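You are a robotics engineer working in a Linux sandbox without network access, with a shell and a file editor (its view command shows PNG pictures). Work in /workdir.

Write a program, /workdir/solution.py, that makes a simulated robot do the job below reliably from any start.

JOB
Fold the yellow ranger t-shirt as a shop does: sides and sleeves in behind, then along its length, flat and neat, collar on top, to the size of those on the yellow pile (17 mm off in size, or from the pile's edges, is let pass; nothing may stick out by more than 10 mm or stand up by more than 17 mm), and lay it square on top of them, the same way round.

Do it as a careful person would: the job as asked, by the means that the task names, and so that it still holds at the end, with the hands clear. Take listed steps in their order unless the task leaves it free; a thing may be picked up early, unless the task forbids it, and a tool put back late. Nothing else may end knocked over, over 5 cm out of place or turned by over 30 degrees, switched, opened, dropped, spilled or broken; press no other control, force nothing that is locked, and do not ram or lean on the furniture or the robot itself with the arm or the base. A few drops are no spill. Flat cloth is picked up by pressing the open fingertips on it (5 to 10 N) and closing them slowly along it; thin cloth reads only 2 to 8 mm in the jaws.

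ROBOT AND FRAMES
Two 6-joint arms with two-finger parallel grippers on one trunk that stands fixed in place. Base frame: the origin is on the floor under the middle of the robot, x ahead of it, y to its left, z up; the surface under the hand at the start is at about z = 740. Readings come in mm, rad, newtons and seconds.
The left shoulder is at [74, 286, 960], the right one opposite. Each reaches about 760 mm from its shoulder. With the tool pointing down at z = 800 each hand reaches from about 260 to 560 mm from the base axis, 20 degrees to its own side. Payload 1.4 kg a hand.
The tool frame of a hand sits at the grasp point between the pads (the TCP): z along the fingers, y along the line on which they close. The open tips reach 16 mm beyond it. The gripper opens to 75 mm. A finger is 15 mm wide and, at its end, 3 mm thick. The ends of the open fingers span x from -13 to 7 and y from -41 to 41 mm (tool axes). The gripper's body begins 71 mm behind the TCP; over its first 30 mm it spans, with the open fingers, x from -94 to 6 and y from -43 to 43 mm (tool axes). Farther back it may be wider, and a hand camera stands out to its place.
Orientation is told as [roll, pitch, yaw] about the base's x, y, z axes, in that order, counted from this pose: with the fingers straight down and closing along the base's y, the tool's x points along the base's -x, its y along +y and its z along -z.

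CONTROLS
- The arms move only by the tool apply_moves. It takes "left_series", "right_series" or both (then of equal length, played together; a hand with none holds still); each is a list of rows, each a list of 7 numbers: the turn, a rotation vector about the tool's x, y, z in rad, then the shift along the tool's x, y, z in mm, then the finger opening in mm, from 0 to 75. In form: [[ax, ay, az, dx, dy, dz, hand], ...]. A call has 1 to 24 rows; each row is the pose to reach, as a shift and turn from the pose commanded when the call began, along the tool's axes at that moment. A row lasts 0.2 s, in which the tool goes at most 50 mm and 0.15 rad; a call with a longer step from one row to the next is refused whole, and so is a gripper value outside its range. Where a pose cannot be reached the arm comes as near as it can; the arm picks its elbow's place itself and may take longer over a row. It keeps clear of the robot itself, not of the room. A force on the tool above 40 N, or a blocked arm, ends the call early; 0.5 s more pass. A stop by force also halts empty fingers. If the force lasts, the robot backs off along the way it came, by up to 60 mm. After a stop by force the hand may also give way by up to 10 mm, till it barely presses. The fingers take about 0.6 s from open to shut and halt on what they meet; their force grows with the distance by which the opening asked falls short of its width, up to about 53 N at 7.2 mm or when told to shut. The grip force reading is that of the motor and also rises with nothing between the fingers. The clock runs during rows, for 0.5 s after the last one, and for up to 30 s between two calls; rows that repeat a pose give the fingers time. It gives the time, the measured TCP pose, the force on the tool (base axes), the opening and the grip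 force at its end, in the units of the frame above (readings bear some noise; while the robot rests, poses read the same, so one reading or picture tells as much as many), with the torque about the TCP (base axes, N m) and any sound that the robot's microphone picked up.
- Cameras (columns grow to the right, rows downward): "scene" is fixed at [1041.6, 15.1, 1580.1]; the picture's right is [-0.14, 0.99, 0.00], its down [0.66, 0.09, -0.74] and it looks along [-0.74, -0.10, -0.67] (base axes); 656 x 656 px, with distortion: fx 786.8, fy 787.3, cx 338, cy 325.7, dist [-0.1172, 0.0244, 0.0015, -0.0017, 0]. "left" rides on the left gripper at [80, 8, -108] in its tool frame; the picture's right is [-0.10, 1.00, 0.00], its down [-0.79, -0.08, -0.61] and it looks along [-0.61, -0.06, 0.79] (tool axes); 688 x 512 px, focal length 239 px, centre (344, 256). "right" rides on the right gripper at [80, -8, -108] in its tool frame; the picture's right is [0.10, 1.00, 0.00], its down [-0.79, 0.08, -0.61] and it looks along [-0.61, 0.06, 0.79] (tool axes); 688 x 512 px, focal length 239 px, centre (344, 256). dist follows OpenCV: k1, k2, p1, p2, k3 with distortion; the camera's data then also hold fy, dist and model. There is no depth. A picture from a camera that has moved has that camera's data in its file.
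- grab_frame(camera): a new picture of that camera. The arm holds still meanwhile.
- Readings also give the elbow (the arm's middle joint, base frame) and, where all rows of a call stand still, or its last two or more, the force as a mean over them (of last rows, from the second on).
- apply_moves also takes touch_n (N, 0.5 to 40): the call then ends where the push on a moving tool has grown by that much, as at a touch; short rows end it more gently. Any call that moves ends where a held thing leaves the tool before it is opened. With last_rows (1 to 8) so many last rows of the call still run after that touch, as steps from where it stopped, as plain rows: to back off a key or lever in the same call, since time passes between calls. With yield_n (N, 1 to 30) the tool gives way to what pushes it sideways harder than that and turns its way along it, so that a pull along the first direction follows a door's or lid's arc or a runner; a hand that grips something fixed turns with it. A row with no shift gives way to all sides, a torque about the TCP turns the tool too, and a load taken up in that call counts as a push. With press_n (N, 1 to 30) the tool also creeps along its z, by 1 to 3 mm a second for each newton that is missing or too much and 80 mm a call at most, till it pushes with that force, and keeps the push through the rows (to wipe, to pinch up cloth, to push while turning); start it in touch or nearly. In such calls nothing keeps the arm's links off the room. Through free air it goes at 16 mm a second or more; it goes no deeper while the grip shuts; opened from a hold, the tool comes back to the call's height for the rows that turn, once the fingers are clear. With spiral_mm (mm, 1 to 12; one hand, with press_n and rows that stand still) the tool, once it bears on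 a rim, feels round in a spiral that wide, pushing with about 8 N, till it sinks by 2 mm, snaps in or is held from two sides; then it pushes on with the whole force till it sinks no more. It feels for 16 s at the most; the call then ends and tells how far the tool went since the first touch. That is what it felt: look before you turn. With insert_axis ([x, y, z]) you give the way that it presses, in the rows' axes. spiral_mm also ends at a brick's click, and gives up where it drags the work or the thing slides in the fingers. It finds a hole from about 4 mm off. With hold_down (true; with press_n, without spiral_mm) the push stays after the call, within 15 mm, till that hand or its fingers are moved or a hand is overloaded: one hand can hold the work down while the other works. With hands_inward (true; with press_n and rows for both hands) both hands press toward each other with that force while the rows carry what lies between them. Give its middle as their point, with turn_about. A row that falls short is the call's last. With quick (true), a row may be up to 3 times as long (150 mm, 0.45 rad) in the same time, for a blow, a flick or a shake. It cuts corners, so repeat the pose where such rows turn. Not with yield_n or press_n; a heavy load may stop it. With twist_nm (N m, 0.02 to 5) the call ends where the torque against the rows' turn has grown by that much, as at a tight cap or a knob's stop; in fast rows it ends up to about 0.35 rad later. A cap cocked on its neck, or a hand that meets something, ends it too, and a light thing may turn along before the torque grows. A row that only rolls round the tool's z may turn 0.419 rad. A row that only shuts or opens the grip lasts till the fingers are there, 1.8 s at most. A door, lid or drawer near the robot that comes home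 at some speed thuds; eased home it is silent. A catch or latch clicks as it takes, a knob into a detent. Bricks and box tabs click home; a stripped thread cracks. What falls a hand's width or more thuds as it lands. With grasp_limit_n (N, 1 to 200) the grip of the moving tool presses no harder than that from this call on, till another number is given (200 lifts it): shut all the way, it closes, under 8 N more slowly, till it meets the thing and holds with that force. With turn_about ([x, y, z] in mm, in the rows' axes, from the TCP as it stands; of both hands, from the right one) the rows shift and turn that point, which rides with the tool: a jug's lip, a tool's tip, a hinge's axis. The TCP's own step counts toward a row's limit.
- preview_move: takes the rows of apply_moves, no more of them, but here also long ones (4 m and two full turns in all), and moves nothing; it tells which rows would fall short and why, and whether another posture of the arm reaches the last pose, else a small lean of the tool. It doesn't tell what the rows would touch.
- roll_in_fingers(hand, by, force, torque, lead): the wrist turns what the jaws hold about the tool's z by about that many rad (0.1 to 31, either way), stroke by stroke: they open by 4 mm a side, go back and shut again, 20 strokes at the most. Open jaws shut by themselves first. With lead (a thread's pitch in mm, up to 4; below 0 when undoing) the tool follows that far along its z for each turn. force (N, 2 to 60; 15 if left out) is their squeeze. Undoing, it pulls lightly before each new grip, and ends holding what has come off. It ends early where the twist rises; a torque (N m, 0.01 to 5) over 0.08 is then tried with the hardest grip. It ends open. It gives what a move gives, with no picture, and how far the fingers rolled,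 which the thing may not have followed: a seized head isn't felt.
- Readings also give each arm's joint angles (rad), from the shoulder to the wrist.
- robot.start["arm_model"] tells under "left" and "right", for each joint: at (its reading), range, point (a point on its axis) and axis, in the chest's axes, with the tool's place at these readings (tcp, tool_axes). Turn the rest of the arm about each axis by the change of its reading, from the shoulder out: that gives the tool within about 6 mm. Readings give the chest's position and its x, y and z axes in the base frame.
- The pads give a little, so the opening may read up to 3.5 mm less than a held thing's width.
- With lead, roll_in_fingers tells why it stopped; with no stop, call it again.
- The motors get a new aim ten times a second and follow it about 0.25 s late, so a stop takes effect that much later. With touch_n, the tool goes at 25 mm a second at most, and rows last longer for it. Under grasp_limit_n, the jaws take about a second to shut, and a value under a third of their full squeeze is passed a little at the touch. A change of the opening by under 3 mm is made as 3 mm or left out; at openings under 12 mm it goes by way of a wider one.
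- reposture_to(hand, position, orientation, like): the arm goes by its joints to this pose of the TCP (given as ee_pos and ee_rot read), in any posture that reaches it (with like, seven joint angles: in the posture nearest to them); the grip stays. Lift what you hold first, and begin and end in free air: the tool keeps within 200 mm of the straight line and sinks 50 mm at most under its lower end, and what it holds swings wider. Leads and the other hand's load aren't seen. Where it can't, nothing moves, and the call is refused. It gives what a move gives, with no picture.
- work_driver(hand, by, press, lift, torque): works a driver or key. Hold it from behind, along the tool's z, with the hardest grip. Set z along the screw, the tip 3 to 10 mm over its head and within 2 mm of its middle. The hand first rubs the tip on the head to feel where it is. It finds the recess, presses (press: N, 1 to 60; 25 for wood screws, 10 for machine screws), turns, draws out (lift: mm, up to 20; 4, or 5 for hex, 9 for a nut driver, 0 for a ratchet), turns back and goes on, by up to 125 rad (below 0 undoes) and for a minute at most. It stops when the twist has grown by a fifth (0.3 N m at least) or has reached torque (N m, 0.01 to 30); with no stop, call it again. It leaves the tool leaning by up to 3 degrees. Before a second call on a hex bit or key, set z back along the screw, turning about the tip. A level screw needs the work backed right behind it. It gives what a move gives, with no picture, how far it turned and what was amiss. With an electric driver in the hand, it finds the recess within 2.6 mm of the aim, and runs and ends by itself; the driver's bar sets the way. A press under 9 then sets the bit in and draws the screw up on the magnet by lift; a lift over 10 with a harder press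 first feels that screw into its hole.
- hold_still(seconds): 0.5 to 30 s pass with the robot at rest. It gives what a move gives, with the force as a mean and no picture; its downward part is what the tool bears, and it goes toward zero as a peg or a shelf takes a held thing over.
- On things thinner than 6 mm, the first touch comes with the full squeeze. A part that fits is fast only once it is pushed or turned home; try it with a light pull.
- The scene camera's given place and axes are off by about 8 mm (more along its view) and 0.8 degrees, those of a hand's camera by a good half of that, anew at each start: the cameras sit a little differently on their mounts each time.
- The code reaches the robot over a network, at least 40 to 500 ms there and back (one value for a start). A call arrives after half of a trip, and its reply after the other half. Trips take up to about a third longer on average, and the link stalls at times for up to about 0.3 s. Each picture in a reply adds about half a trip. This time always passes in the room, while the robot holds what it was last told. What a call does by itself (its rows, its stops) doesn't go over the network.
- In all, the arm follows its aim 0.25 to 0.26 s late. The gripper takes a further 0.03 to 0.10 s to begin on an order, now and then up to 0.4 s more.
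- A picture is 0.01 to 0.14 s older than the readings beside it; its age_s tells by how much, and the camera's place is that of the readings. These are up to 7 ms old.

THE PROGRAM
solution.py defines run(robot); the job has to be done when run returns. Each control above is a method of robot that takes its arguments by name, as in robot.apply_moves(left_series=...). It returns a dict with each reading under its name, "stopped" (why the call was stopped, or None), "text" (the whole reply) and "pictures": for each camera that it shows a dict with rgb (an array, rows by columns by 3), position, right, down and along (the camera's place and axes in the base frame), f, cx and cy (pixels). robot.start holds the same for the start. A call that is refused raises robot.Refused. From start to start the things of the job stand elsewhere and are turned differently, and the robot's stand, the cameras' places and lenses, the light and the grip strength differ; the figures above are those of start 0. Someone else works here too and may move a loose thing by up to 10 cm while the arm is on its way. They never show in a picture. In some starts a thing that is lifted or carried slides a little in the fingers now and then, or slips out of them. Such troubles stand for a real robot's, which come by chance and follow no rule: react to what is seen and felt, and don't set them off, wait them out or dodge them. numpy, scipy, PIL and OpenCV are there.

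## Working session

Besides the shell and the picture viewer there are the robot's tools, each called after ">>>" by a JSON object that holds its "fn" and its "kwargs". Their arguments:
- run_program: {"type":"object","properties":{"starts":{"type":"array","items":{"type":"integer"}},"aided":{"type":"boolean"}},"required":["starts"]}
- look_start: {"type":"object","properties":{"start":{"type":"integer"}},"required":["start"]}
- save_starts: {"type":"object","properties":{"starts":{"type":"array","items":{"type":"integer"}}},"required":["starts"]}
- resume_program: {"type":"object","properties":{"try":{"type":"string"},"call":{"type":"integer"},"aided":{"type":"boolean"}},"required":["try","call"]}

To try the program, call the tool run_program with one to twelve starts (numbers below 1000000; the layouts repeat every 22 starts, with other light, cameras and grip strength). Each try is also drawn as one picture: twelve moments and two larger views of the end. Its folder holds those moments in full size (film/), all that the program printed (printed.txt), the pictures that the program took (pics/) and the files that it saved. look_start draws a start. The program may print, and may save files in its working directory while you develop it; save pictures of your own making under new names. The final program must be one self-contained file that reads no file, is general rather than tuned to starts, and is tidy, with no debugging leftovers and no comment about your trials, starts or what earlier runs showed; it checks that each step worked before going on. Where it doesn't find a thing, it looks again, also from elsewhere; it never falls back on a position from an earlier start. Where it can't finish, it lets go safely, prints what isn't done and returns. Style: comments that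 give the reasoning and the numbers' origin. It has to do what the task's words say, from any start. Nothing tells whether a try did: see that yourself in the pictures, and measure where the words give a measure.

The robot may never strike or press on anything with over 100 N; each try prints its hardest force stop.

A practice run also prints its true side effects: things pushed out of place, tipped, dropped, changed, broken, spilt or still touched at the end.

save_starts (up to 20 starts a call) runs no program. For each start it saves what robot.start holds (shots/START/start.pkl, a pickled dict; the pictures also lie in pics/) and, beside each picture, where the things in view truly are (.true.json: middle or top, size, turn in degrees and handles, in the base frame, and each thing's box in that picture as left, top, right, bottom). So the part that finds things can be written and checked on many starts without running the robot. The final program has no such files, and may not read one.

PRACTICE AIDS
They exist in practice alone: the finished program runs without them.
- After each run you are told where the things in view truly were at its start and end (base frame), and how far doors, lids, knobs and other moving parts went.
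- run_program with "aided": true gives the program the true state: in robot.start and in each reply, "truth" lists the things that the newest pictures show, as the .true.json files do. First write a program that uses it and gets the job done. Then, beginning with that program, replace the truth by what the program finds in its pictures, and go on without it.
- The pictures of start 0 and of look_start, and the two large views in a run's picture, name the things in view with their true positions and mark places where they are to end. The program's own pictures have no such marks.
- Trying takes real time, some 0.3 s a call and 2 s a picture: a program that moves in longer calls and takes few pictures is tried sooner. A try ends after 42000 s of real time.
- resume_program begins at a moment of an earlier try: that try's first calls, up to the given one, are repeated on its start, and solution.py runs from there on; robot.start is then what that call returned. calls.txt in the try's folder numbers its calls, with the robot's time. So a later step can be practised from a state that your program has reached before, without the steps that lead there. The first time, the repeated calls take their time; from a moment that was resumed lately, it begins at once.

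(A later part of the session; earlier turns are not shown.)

View /workdir/shots/5/pics/000_scene.png

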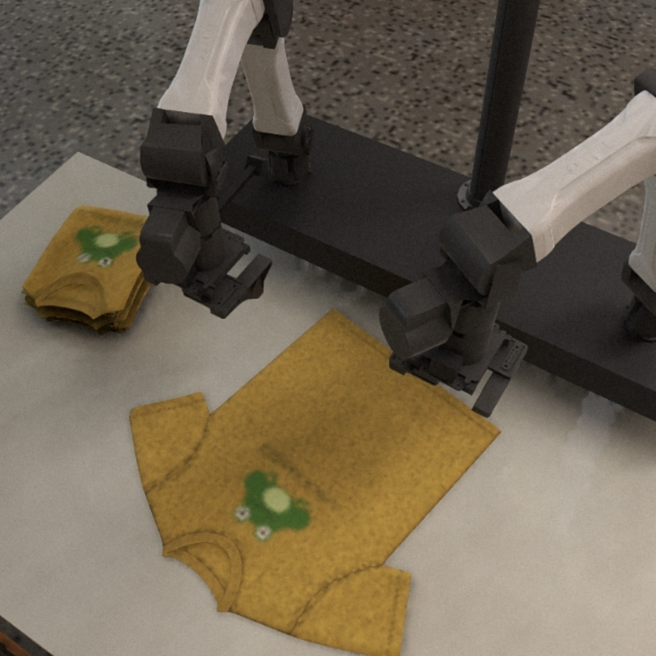

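View /workdir/shots/4/pics/000_right.png

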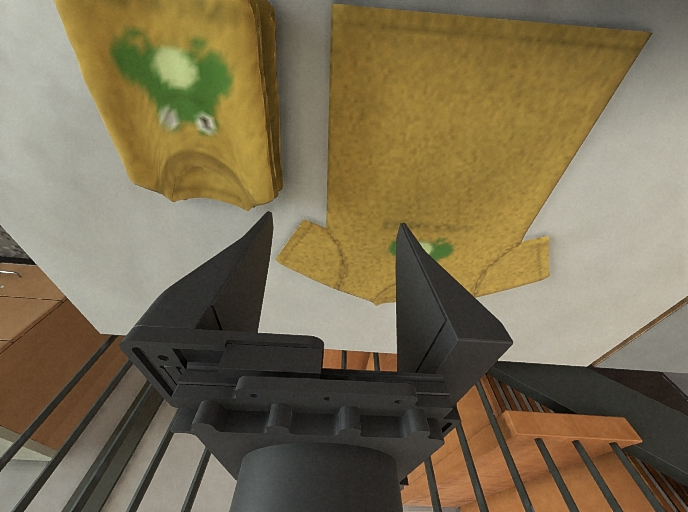

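View /workdir/runs/002_start1/pics/000_scene.png

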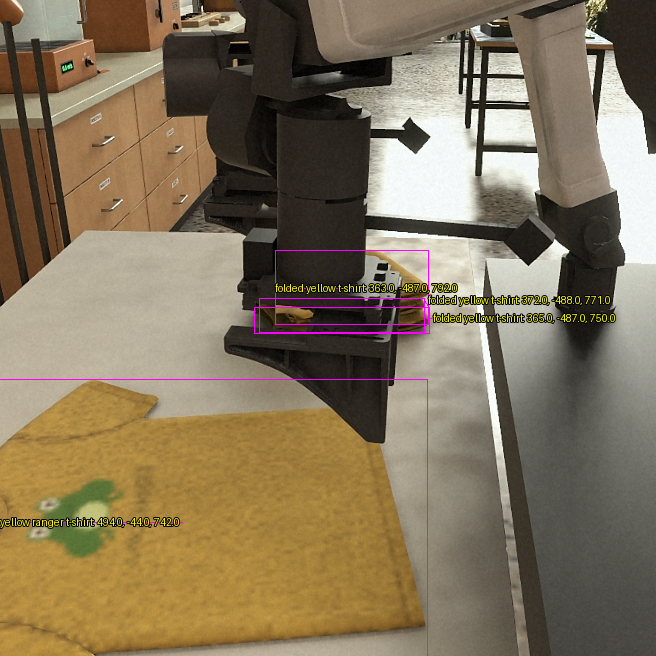

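```bash
cd /workdir; which gcc g++ cc clang tcc rustc go; python3 -c "import numba" ; python3 -c "import matplotlib"; cat > solution.py <<'E'
import numpy as np, time, pickle
from scipy.spatial.transform import Rotation as Rot
R0=np.diag([-1.,1,-1])
def rmat(rpy): return Rot.from_euler('xyz',rpy).as_matrix()@R0
def run(robot):
    print(dir(robot))
    st=robot.start
    print(st.get('truth'))
    cmd={h:[np.array(st[h+'_ee_pos']),rmat(st[h+'_ee_rot']),75] for h in('left','right')}
    def show(r,h='right'):
        print(r['t'],r['stopped'],r[h+'_ee_pos'],r[h+'_ee_rot'],r[h+'_wrist_force'],r[h+'_finger_gap'],r[h+'_gripper_force'],list(r['pictures']),'wall %.1f'%(time.time()-t0))
    def go(h,p,rpy,g,n=None,**kw):
        p0,Ra,g0=cmd[h]; Rb=rmat(rpy)
        d=Ra.T@(np.array(p)-p0); w=Rot.from_matrix(Ra.T@Rb).as_rotvec()
        n=n or max(1,int(np.ceil(max(np.linalg.norm(d)/30,np.linalg.norm(w)/0.12))))
        rows=[[*(w*k/n),*(d*k/n),g0+(g-g0)*k/n] for k in range(1,n+1)]
        r=robot.apply_moves(**{h+'_series':[[float(x) for x in q] for q in rows]},**kw)
        cmd[h]=[np.array(p,float),Rb,g]; show(r,h); return r
    t0=time.time()
    r=robot.reposture_to(hand='right',position=[260,-80,850],orientation=[0,0,0]); print(r['text']); show(r)
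    cmd['right']=[np.array([260,-80,850.]),rmat([0,0,0]),75]
    r=go('right',[260,-80,785],[0,0,0],40); print(r['text'])
    r=go('right',[260,-80,740],[0,0,0],40,n=9,touch_n=5); print(r['text'])
    r=robot.apply_moves(right_series=[[0,0,0,0,0,0,40]]*4,press_n=7); print(r['text']); show(r)
    r=robot.apply_moves(right_series=[[0,0,0,0,0,0,max(0,40-5*k)] for k in range(1,11)],press_n=7); print(r['text']); show(r)
    robot.grab_frame(camera='right')
    r=robot.apply_moves(right_series=[[0,0,0,0,0,-20*k,0] for k in range(1,6)]); show(r)
    r=robot.grab_frame(camera='scene'); print(r['text'], r.get('truth'))
    r=robot.apply_moves(right_series=[[0,0,0,0,0,-20*k,0] for k in range(1,8)]); show(r)
    robot.grab_frame(camera='scene'); robot.grab_frame(camera='left');r=robot.grab_frame(camera='right');  print(r.get('truth'))
    print('wall',time.time()-t0)
E
```

```text
which: no gcc in (/usr/local/sbin:/usr/local/bin:/usr/sbin:/usr/bin:/sbin:/bin)
which: no g++ in (/usr/local/sbin:/usr/local/bin:/usr/sbin:/usr/bin:/sbin:/bin)
which: no cc in (/usr/local/sbin:/usr/local/bin:/usr/sbin:/usr/bin:/sbin:/bin)
which: no clang in (/usr/local/sbin:/usr/local/bin:/usr/sbin:/usr/bin:/sbin:/bin)
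which: no tcc in (/usr/local/sbin:/usr/local/bin:/usr/sbin:/usr/bin:/sbin:/bin)
which: no rustc in (/usr/local/sbin:/usr/local/bin:/usr/sbin:/usr/bin:/sbin:/bin)
which: no go in (/usr/local/sbin:/usr/local/bin:/usr/sbin:/usr/bin:/sbin:/bin)
Traceback (most recent call last):
  File "<string>", line 1, in <module>
    import numba
ModuleNotFoundError: No module named 'numba'
Traceback (most recent call last):
  File "<string>", line 1, in <module>
    import matplotlib
ModuleNotFoundError: No module named 'matplotlib'
```

>>> {"fn": "run_program", "kwargs": {"starts": [5], "aided": true}}

```text
start 5: the program ran to its end; ended at 16 s after 12 calls; force stops 0; side effects: ranger tee is still touched; picture: runs/004_start5/film.png
truly, at the start (base frame, mm): yellow ranger t-shirt middle [450.0, -26.0, 742.0], its own corners (two of the hem, then the upper outer ends) [[257.0, 183.0, 742.0], [190.0, -143.0, 742.0], [512.0, -297.0, 743.0], [613.0, 198.0, 743.0]], the middle of its top edge [649.0, -67.0, 742.0], 100% lying open; folded yellow t-shirt middle [331.0, -508.0, 792.0], turned -75.0 degrees; folded yellow t-shirt middle [342.0, -505.0, 771.0], turned -74.0 degrees; folded yellow t-shirt middle [335.0, -499.0, 750.0], turned -77.0 degrees
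truly, at the end (base frame, mm): yellow ranger t-shirt middle [351.0, -59.0, 804.0], its own corners (two of the hem, then the upper outer ends) [[209.0, -110.0, 742.0], [204.0, -96.0, 918.0], [304.0, -216.0, 741.0], [463.0, 151.0, 743.0]], the middle of its top edge [518.0, -110.0, 742.0], 53% lying open
9.2
left_ee_pos: [307.3, 127.4, 953.1]
left_ee_rot: [-0.016, 0.0, -0.005]
left_wrist_force: [0.3, 0.1, 0.1]
left_mean force: [-0.14, 0.21, 0.05]
left_torque: [0.0, -0.01, 0.01]
left_finger_gap: 75.0
left_gripper_force: 0.1
left_joint angles: [0.529, 0.251, 0.0, 1.648, 1.234, 1.557, 0.524]
left_elbow: [134.0, 257.0, 1216.0]
right_ee_pos: [259.1, -77.9, 760.2]
right_ee_rot: [0.005, 0.009, 0.0]
right_wrist_force: [-0.4, 0.6, 0.9]
right_mean force: [-1.07, -1.32, 10.13]
right_torque: [-0.09, 0.04, -0.02]
right_finger_gap: 4.8
right_gripper_force: 5.5
right_joint angles: [0.735, 0.552, 0.0, 2.082, 0.513, 1.56, 0.735]
right_elbow: [177.0, -194.2, 1185.0]
right joints allow a turn about the tool's z of: [1.222, -2.443]
chest position: [0.1, 0.1, 960.0]
chest axes: [[1.0, 0.0, 0.0], [0.0, 1.0, 0.0], [0.0, 0.0, 1.0]]
stopped in row 7 (right hand): the held thing left the tool; the commanded pose is now the measured one
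9.2 stopped in row 7 (right hand): the held thing left the tool; the commanded pose is now the measured one [259.1, -77.9, 760.2] [0.005, 0.009, 0.0] [-0.4, 0.6, 0.9] 4.8 5.5 [] wall 66.4
11.5 None [260.2, -77.8, 852.1] [0.005, 0.007, 0.0] [0.4, -0.6, -3.8] 3.2 59.0 [] wall 101.6
taken [{'name': 'yellow ranger t-shirt', 'centre': [425.0, -34.0, 756.0], 'corners': [[454.0, -286.0, 743.0], [630.0, -132.0, 742.0], [565.0, 196.0, 743.0], [217.0, 130.0, 749.0]], 'top_z': 845.0, 'own_corners': [[217.0, 130.0, 749.0], [202.0, -78.0, 779.0], [466.0, -283.0, 743.0], [574.0, 187.0, 743.0]], 'lies_open': 0.89, 'neck': [623.0, -75.0, 742.0]}, {'name': 'folded yellow t-shirt', 'centre': [331.0, -508.0, 792.0], 'size': [189.0, 229.0, 21.0], 'yaw': -75.0, 'tilt': 0, 'foot_top_z': [782.0, 802.0]}, {'name': 'folded yellow t-shirt', 'centre': [335.0, -499.0, 750.0], 'size': [189.0, 229.0, 21.0], 'yaw': -77.0, 'tilt': 0, 'foot_top_z': [738.0, 762.0]}, {'name': 'folded yellow t-shirt', 'centre': [342.0, -505.0, 771.0], 'size': [189.0, 229.0, 21.0], 'yaw': -74.0, 'tilt': 0, 'foot_top_z': [758.0, 783.0]}]
14.2 None [263.5, -78.7, 991.5] [0.005, 0.009, -0.002] [-1.3, -0.4, -3.5] 3.2 59.8 [] wall 131.5
[{'name': 'yellow ranger t-shirt', 'centre': [351.0, -59.0, 804.0], 'corners': [[292.0, -212.0, 742.0], [521.0, -167.0, 742.0], [453.0, 160.0, 743.0], [206.0, -73.0, 975.0]], 'top_z': 985.0, 'own_corners': [[209.0, -110.0, 742.0], [204.0, -97.0, 918.0], [304.0, -216.0, 741.0], [463.0, 151.0, 743.0]], 'lies_open': 0.53, 'neck': [518.0, -110.0, 742.0]}]
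wall 143.99801635742188
```

View /workdir/runs/004_start5/film.png

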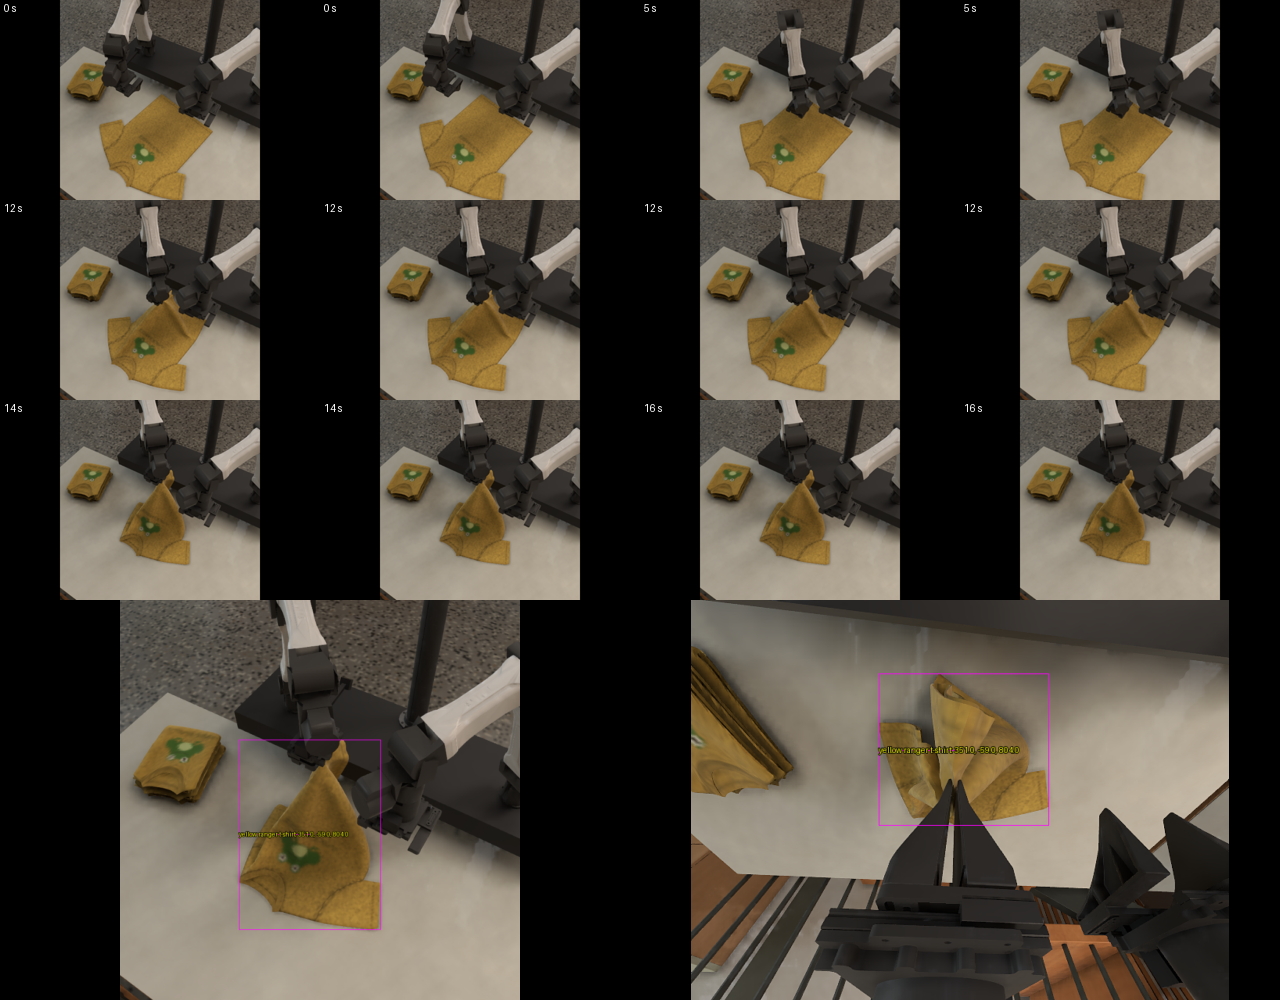

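```bash
cd /workdir/runs/004_start5; ls -R; cat calls.txt; grep -v '^left\|^chest' printed.txt | cut -c1-400 | head -70
```

```text
.:
calls.txt
film
film.png
pics
printed.txt
solution.py

./film:
00_0s.png
01_0s.png
02_5s.png
03_5s.png
04_12s.png
05_12s.png
06_12s.png
07_12s.png
08_14s.png
09_14s.png
10_16s.png
11_16s.png

./pics:
000_left.json
000_left.png
000_right.json
000_right.png
000_scene.json
000_scene.png
007_right.json
007_right.png
010_scene.json
010_scene.png
012_scene.json
012_scene.png
013_left.json
013_left.png
014_right.json
014_right.png
1 1.2 s reposture_to
2 2.6 s apply_moves
3 5.0 s apply_moves
4 6.7 s apply_moves
5 9.2 s apply_moves
6 9.5 s grab_frame
7 11.5 s apply_moves
8 11.8 s grab_frame
9 14.2 s apply_moves
10 14.5 s grab_frame
11 14.9 s grab_frame
12 15.4 s grab_frame
['Refused', '__class__', '__copy__', '__deepcopy__', '__delattr__', '__dict__', '__dir__', '__doc__', '__eq__', '__firstlineno__', '__format__', '__ge__', '__getattr__', '__getattribute__', '__getstate__', '__gt__', '__hash__', '__init__', '__init_subclass__', '__le__', '__lt__', '__module__', '__ne__', '__new__', '__reduce__', '__reduce_ex__', '__repr__', '__setattr__', '__sizeof__', '__static_at
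[{'name': 'yellow ranger t-shirt', 'centre': [450.0, -26.0, 742.0], 'corners': [[512.0, -297.0, 743.0], [613.0, 198.0, 743.0], [257.0, 183.0, 742.0], [190.0, -143.0, 742.0]], 'top_z': 748.0, 'own_corners': [[257.0, 183.0, 742.0], [190.0, -143.0, 742.0], [512.0, -297.0, 743.0], [613.0, 198.0, 743.0]], 'lies_open': 1.0, 'neck': [649.0, -67.0, 742.0]}, {'name': 'folded yellow t-shirt', 'centre': [331
t: 1.2
right_ee_pos: [261.9, -77.9, 854.8]
right_ee_rot: [0.019, -0.002, 0.005]
right_wrist_force: [-0.2, -0.1, 2.7]
right_torque: [0.0, 0.1, 0.05]
right_finger_gap: 75.0
right_gripper_force: 0.0
right_joint angles: [0.73, 0.323, 0.0, 1.962, 0.843, 1.559, 0.724]
right_elbow: [137.1, -231.0, 1210.0]
1.2 None [261.9, -77.9, 854.8] [0.019, -0.002, 0.005] [-0.2, -0.1, 2.7] 75.0 0.0 [] wall 0.9
2.6 None [260.9, -76.8, 788.5] [0.011, -0.002, 0.003] [0.4, 0.3, 2.7] 39.5 0.1 [] wall 1.9
t: 2.6
right_ee_pos: [260.9, -76.8, 788.5]
right_ee_rot: [0.011, -0.002, 0.003]
right_wrist_force: [0.4, 0.3, 2.7]
right_torque: [-0.01, 0.07, 0.05]
right_finger_gap: 39.5
right_gripper_force: 0.1
right_joint angles: [0.735, 0.471, 0.0, 2.059, 0.602, 1.564, 0.731]
right_elbow: [164.1, -206.2, 1194.9]
right joints allow a turn about the tool's z of: [1.222, -2.269]
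5.0 stopped in row 8 (right hand): the force on the tool changed by as much as was asked; the commanded pose now lies on the row's line, as far along as the tool got [259.4, -77.9, 760.4] [0.005, 0.002, 0.003] [-1.1, -2.6, 1.5] 39.5 0.1 [] wall 10.6
t: 5.0
right_ee_pos: [259.4, -77.9, 760.4]
right_ee_rot: [0.005, 0.002, 0.003]
right_wrist_force: [-1.1, -2.6, 1.5]
right_torque: [0.1, 0.04, 0.08]
right_finger_gap: 39.5
right_gripper_force: 0.1
right_joint angles: [0.737, 0.548, 0.0, 2.086, 0.506, 1.566, 0.733]
right_elbow: [177.0, -194.2, 1185.0]
right joints allow a turn about the tool's z of: [1.222, -2.269]
stopped in row 8 (right hand): the force on the tool changed by as much as was asked; the commanded pose now lies on the row's line, as far along as the tool got
t: 6.7
right_ee_pos: [260.2, -77.6, 758.9]
right_ee_rot: [0.009, 0.0, 0.004]
right_wrist_force: [-0.2, -0.6, 6.9]
right_mean force: [-0.57, -0.47, 5.77]
right_torque: [-0.13, 0.04, 0.02]
right_finger_gap: 39.5
right_gripper_force: 0.0
right_joint angles: [0.737, 0.552, 0.0, 2.087, 0.497, 1.564, 0.733]
right_elbow: [177.0, -194.2, 1185.0]
right joints allow a turn about the tool's z of: [1.222, -2.269]
6.7 None [260.2, -77.6, 758.9] [0.009, 0.0, 0.004] [-0.2, -0.6, 6.9] 39.5 0.0 [] wall 30.9
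t: 9.2
right_ee_pos: [259.1, -77.9, 760.2]
right_ee_rot: [0.005, 0.009, 0.0]
right_wrist_force: [-0.4, 0.6, 0.9]
right_mean force: [-1.07, -1.32, 10.13]
right_torque: [-0.09, 0.04, -0.02]
right_finger_gap: 4.8
right_gripper_force: 5.5
right_joint angles: [0.735, 0.552, 0.0, 2.082, 0.513, 1.56, 0.735]
right_elbow: [177.0, -194.2, 1185.0]
right joints allow a turn about the tool's z of: [1.222, -2.443]
stopped in row 7 (right hand): the held thing left the tool; the commanded pose is now the measured one
9.2 stopped in row 7 (right hand): the held thing left the tool; the commanded pose is now the measured one [259.1, -77.9, 760.2] [0.005, 0.009, 0.0] [-0.4, 0.6, 0.9] 4.8 5.5 [] wall 66.4
11.5 None [260.2, -77.8, 852.1] [0.005, 0.007, 0.0] [0.4, -0.6, -3.8] 3.2 59.0 [] wall 101.6
taken [{'name': 'yellow ranger t-shirt', 'centre': [425.0, -34.0, 756.0], 'corners': [[454.0, -286.0, 743.0], [630.0, -132.0, 742.0], [565.0, 196.0, 743.0], [217.0, 130.0, 749.0]], 'top_z': 845.0, 'own_corners': [[217.0, 130.0, 749.0], [202.0, -78.0, 779.0], [466.0, -283.0, 743.0], [574.0, 187.0, 743.0]], 'lies_open': 0.89, 'neck': [623.0, -75.0, 742.0]}, {'name': 'folded yellow t-shirt', 'centre'
14.2 None [263.5, -78.7, 991.5] [0.005, 0.009, -0.002] [-1.3, -0.4, -3.5] 3.2 59.8 [] wall 131.5
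[{'name': 'yellow ranger t-shirt', 'centre': [351.0, -59.0, 804.0], 'corners': [[292.0, -212.0, 742.0], [521.0, -167.0, 742.0], [453.0, 160.0, 743.0], [206.0, -73.0, 975.0]], 'top_z': 985.0, 'own_corners': [[209.0, -110.0, 742.0], [204.0, -97.0, 918.0], [304.0, -216.0, 741.0], [463.0, 151.0, 743.0]], 'lies_open': 0.53, 'neck': [518.0, -110.0, 742.0]}]
wall 143.99801635742188
```

```bash
cd /workdir; cat > dev/mont.py <<'E'
import sys,cv2,numpy as np,os
def mont(files,out,cols=3,w=560):
    ims=[]
    for f in files:
        im=cv2.imread(f); s=w/im.shape[1]; im=cv2.resize(im,None,fx=s,fy=s,interpolation=cv2.INTER_AREA if s<1 else cv2.INTER_CUBIC)
        cv2.putText(im,os.path.basename(f)[:-4],(4,16),0,0.55,(0,0,255),2); ims.append(im)
    rows=[]
    for i in range(0,len(ims),cols):
        r=ims[i:i+cols]; h=max(x.shape[0] for x in r)
        r=[np.pad(x,((0,h-x.shape[0]),(0,w-x.shape[1]),(0,0))) for x in r]
        while len(r)<cols: r.append(np.zeros_like(r[0]))
        rows.append(np.hstack(r))
    cv2.imwrite(out,np.vstack(rows))
if __name__=='__main__':
    mont(sys.argv[3:],'/workdir/dev/m.png',int(sys.argv[1]),int(sys.argv[2]))
E
cd runs/004_start5/pics; python3 /workdir/dev/mont.py 2 688 007_right.png 010_scene.png 013_left.png 014_right.png
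```

```text
(no output)
```

View /workdir/dev/m.png

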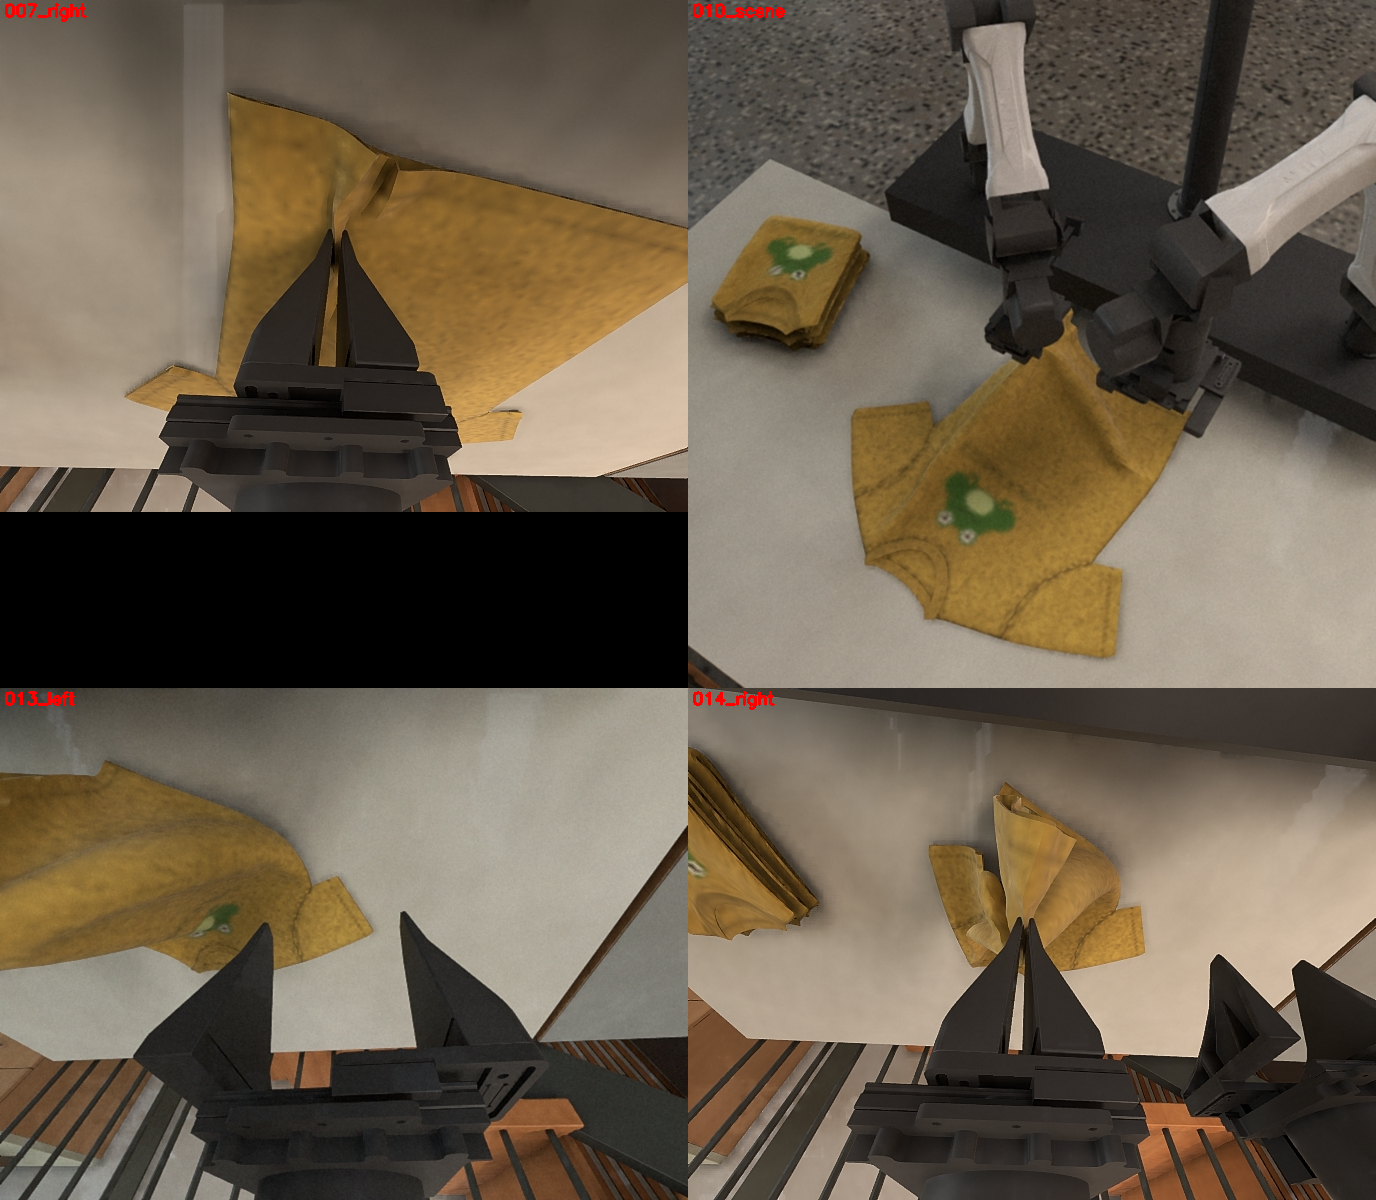

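```bash
cd /workdir; cat > dev/kin.py <<'E'
import numpy as np, pickle
from scipy.spatial.transform import Rotation as Rot
R0=np.diag([-1.,1,-1])
def rmat(rpy): return Rot.from_euler('xyz',rpy).as_matrix()@R0
def rpy(R): return Rot.from_matrix(R@R0).as_euler('xyz')
def expm(w):
    t=np.linalg.norm(w)
    if t<1e-12: return np.eye(3)
    x,y,z=w/t; K=np.array([[0,-z,y],[z,0,-x],[-y,x,0]]); return np.eye(3)+np.sin(t)*K+(1-np.cos(t))*K@K
def logm(R): return Rot.from_matrix(R).as_rotvec()
J=[0,1,3,4,5,6]
class Arm:
    def __init__(s,st,h):
        m=st['arm_model'][h]; c=np.array(st['chest position'])
        s.q0=np.array(m['at'])[J]; s.rng=np.array(m['range'])[J]; s.pt=np.array(m['point'])[J]+c; s.ax=np.array(m['axis'])[J]; s.ax/=np.linalg.norm(s.ax,axis=1)[:,None]
        s.tcp=np.array(m['tcp'])+c; u,_,v=np.linalg.svd(np.array(m['tool_axes']).T); s.R=u@v
    def fk(s,q,jac=False):
        R=np.eye(3); t=np.zeros(3); P=[];A=[]
        for i in range(6):
            P.append(R@s.pt[i]+t); A.append(R@s.ax[i])
            E=expm(s.ax[i]*(q[i]-s.q0[i])); t=t+R@(s.pt[i]-E@s.pt[i]); R=R@E
        p=R@s.tcp+t
        if jac:
            P=np.array(P);A=np.array(A); return p,R@s.R,np.vstack([np.cross(A,p-P).T,A.T]),P
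        return p,R@s.R
    def ik(s,p,R,q=None,it=60,margin=0.02):
        q=s.q0.copy() if q is None else q.copy()
        W=np.array([1,1,1,200,200,200.])
        for _ in range(it):
            a,B,Jm,_=s.fk(q,True); e=np.r_[p-a,logm(R@B.T)]*W
            if np.linalg.norm(e)<0.05: break
            Jm=Jm*W[:,None]; d=np.linalg.solve(Jm.T@Jm+100*np.eye(6),Jm.T@e); d*=min(1,0.4/np.abs(d).max())
            q=np.clip(q+d,s.rng[:,0]+margin,s.rng[:,1]-margin)
        return q,np.linalg.norm(e)
E
cat > dev/t1.py <<'E'
import sys; sys.path.insert(0,'dev')
from kin import *
st=pickle.load(open('shots/0/start.pkl','rb'))
A=Arm(st,'right')
np.set_printoptions(precision=2,suppress=True,linewidth=150)
p,R,Jm,P=A.fk(np.array([0,0,np.pi/2,np.pi/2,np.pi/2,0]),True); print(p,R,P,Jm[3:].T,sep='\n')
# radial reach vs height, tilt and yaw
for yaw in (0,90):
  print('yaw',yaw)
  for z in (756,850,950,1050,1150,1250,1350):
    row=[]
    for tilt in (-30,-15,0,15,30,45,60,90):
        R=Rot.from_euler('y',-tilt,degrees=True).as_matrix()@rmat([0,0,np.radians(yaw)])
        ok=[];q=None
        for r in range(60,800,10):
            q2,e=A.ik(np.array([60+r,-300,z]),R,q,it=25)
            if e<1: ok.append(r); q=q2
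        row.append('%d:%s'%(tilt,'%d-%d'%(ok[0],ok[-1]) if ok else '-'))
    print(z,*row)
E
python3 dev/t1.py
cat > dev/t2.py <<'E'
import sys; sys.path.insert(0,'dev')
import cv2,json,pickle,numpy as np
st=pickle.load(open('shots/5/start.pkl','rb')); c=st['pictures']['scene']
K=np.array([[c['f'],0,c['cx']],[0,c['fy'],c['cy']],[0,0,1]])
R=np.array([c['right'],c['down'],c['along']])
t=[t for t in json.load(open('shots/5/pics/000_scene.true.json'))['things'] if 'ranger' in t['name']][0]
oc=np.array(t['own_corners']); hem=(oc[0]+oc[1])/2; u=np.array(t['neck'])-hem; u[2]=0;u/=np.linalg.norm(u); v=np.array([-u[1],u[0],0])
print((oc-hem)@np.array([u,v]).T)
a,b=np.meshgrid(np.arange(500,-50,-.5),np.arange(300,-300,-.5),indexing='ij')
P=hem+a[...,None]*u+b[...,None]*v
uv,_=cv2.projectPoints(P.reshape(-1,3),cv2.Rodrigues(R)[0],-R@c['position'],K,c['dist'])
uv=uv.reshape(a.shape+(2,)).astype(np.float32)
im=cv2.remap(c['rgb'][...,::-1].copy(),uv[...,0],uv[...,1],cv2.INTER_CUBIC)
for k in range(0,1200,100): cv2.line(im,(k,0),(k,1100),(255,0,0),1); cv2.line(im,(0,k),(1200,k),(255,0,0),1)
cv2.imwrite('dev/m.png',im)
E
python3 dev/t2.py
```

```text
[ 280.85 -299.95 1043.8 ]
[[-1. -0. -0.]
 [-0.  1. -0.]
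 [ 0. -0. -1.]]
[[  59.9  -300.    919.2 ]
 [  79.94 -299.96  960.1 ]
 [  79.97 -299.95 1224.11]
 [ 324.96 -299.92 1284.08]
 [ 364.46 -300.   1210.07]
 [ 324.86 -300.01 1174.76]]
[[ 0.  0.  1.]
 [-0.  1.  0.]
 [-0.  1.  0.]
 [-0.  1.  0.]
 [-1. -0.  0.]
 [-0. -0. -1.]]
yaw 0
756 -30:60-350 -15:60-420 0:60-490 15:120-550 30:190-610 45:250-670 60:330-720 90:590-750
850 -30:60-310 -15:60-390 0:60-470 15:60-530 30:70-600 45:140-660 60:290-720 90:540-770
950 -30:60-150 -15:60-290 0:60-410 15:60-500 30:60-570 45:80-630 60:160-700 90:350-770
1050 -30:- -15:- 0:- 15:130-400 30:80-500 45:60-580 60:60-660 90:220-750
1150 -30:- -15:- 0:- 15:- 30:230-360 45:110-490 60:60-580 90:120-720
1250 -30:- -15:- 0:- 15:- 30:- 45:- 60:130-460 90:60-650
1350 -30:- -15:- 0:- 15:- 30:- 45:- 60:- 90:60-540
yaw 90
756 -30:60-380 -15:60-460 0:100-530 15:160-590 30:230-650 45:60-700 60:60-730 90:60-730
850 -30:60-320 -15:60-430 0:60-510 15:60-580 30:60-640 45:60-700 60:60-740 90:60-760
950 -30:- -15:90-310 0:70-450 15:70-540 30:90-610 45:120-680 60:140-730 90:70-770
1050 -30:- -15:- 0:- 15:160-460 30:130-560 45:140-630 60:150-690 90:230-760
1150 -30:- -15:- 0:- 15:- 30:220-450 45:160-550 60:160-640 90:170-730
1250 -30:- -15:- 0:- 15:- 30:- 45:270-400 60:180-540 90:170-680
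1350 -30:- -15:- 0:- 15:- 30:- 45:- 60:- 90:170-590
[[ 1.68660981e-01  1.66406795e+02]
 [-1.68660981e-01 -1.66406795e+02]
 [ 3.46153926e+02 -2.52781941e+02]
 [ 3.45947849e+02  2.52416988e+02]]
```

View /workdir/dev/m.png

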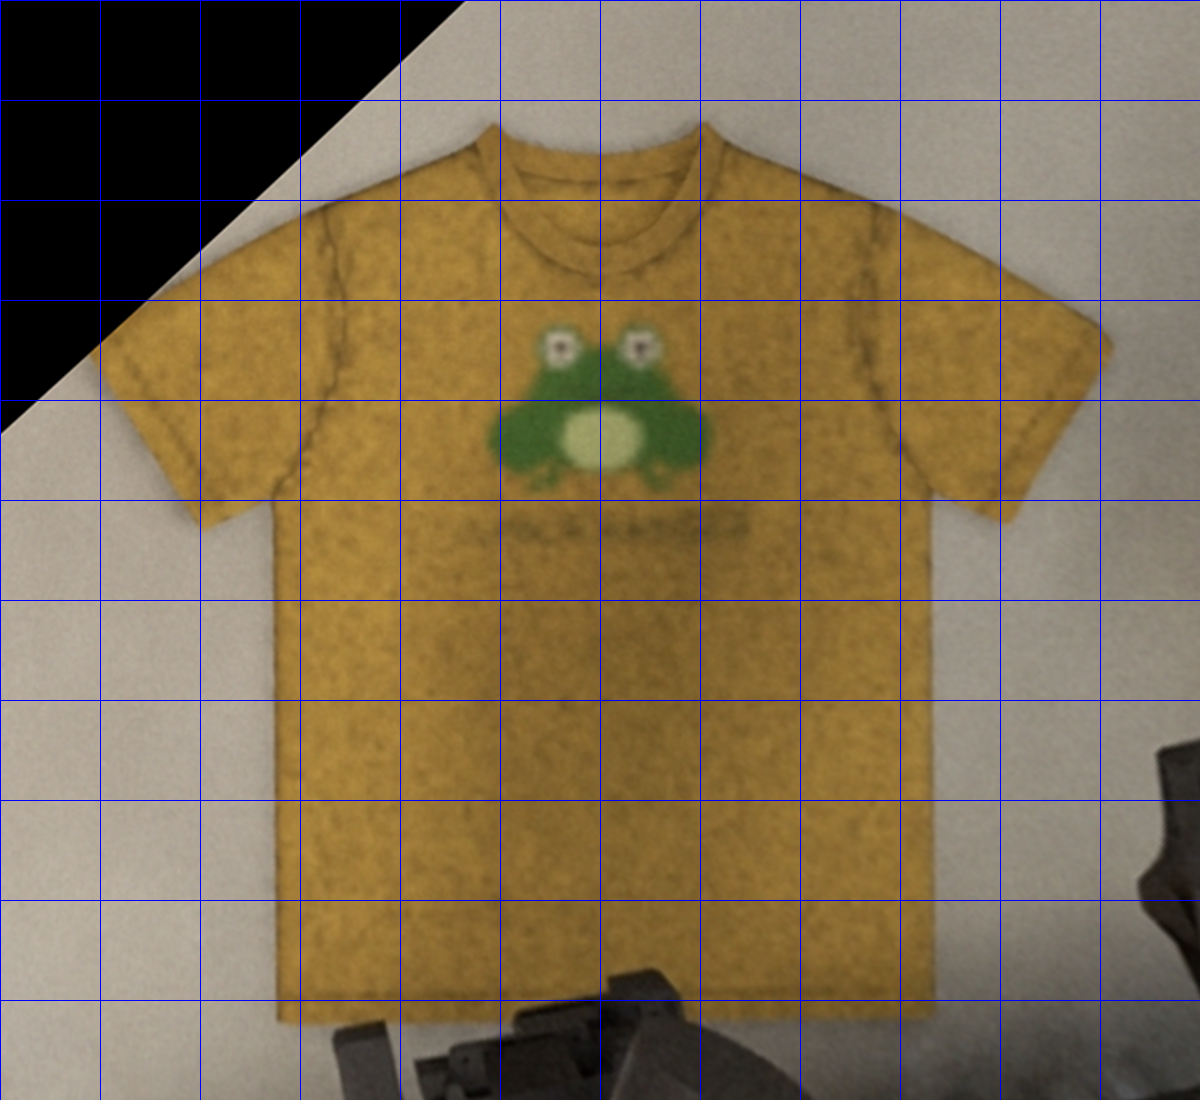

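```bash
cd /workdir; cat > solution.py <<'E'
import numpy as np, time, pickle
from scipy.spatial.transform import Rotation as Rot
R0=np.diag([-1.,1,-1])
def rmat(rpy): return Rot.from_euler('xyz',rpy).as_matrix()@R0
def rpy(R): return Rot.from_matrix(R@R0).as_euler('xyz')
def run(robot):
    log=[robot.start]; t0=time.time()
    poses=[(300,150,1000,0,0),(300,100,1150,35,0),(420,60,1150,40,0),(400,150,1080,25,60),(400,150,1050,20,-45),(300,120,900,0,0),(450,100,880,10,0),(520,100,850,20,0),(300,100,830,0,0),(420,180,850,0,80),(420,0,850,0,-30),(350,300,900,0,40),(350,330,1050,20,70),(300,150,1000,0,0)]
    for h,s in(('left',1),('right',-1)):
        o='right' if s>0 else 'left'
        robot.reposture_to(hand=o,position=[300,-s*400,1000],orientation=[0,0,0])
        for x,y,z,tilt,yaw in poses:
            az=np.arctan2(s*y-s*300,x-60)
            R=Rot.from_rotvec(np.radians(tilt)*np.array([np.sin(az),-np.cos(az),0])).as_matrix()@rmat([0,0,-s*np.radians(yaw)])
            try: r=robot.reposture_to(hand=h,position=[x,s*y,z],orientation=[float(a) for a in rpy(R)])
            except robot.Refused as e: print('refused',x,y,z,e); continue
            robot.hold_still(seconds=0.5)
            r=robot.grab_frame(camera=h)
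            r2=robot.hold_still(seconds=0.5)
            r2=dict(r2); r2['pictures']=r['pictures']; r2['want']=(np.array([x,s*y,z]),R); r2['hand']=h
            log.append(r2)
            print(h,r2['t'],np.round(np.array(r2[h+'_ee_pos'])-[x,s*y,z],1),np.round(np.degrees(Rot.from_matrix(rmat(r2[h+'_ee_rot'])@R.T).as_rotvec()),1),'wall %.0f'%(time.time()-t0))
    print(r.keys(), time.time())
    pickle.dump(log,open('log.pkl','wb'))
E
```

```text
(no output)
```

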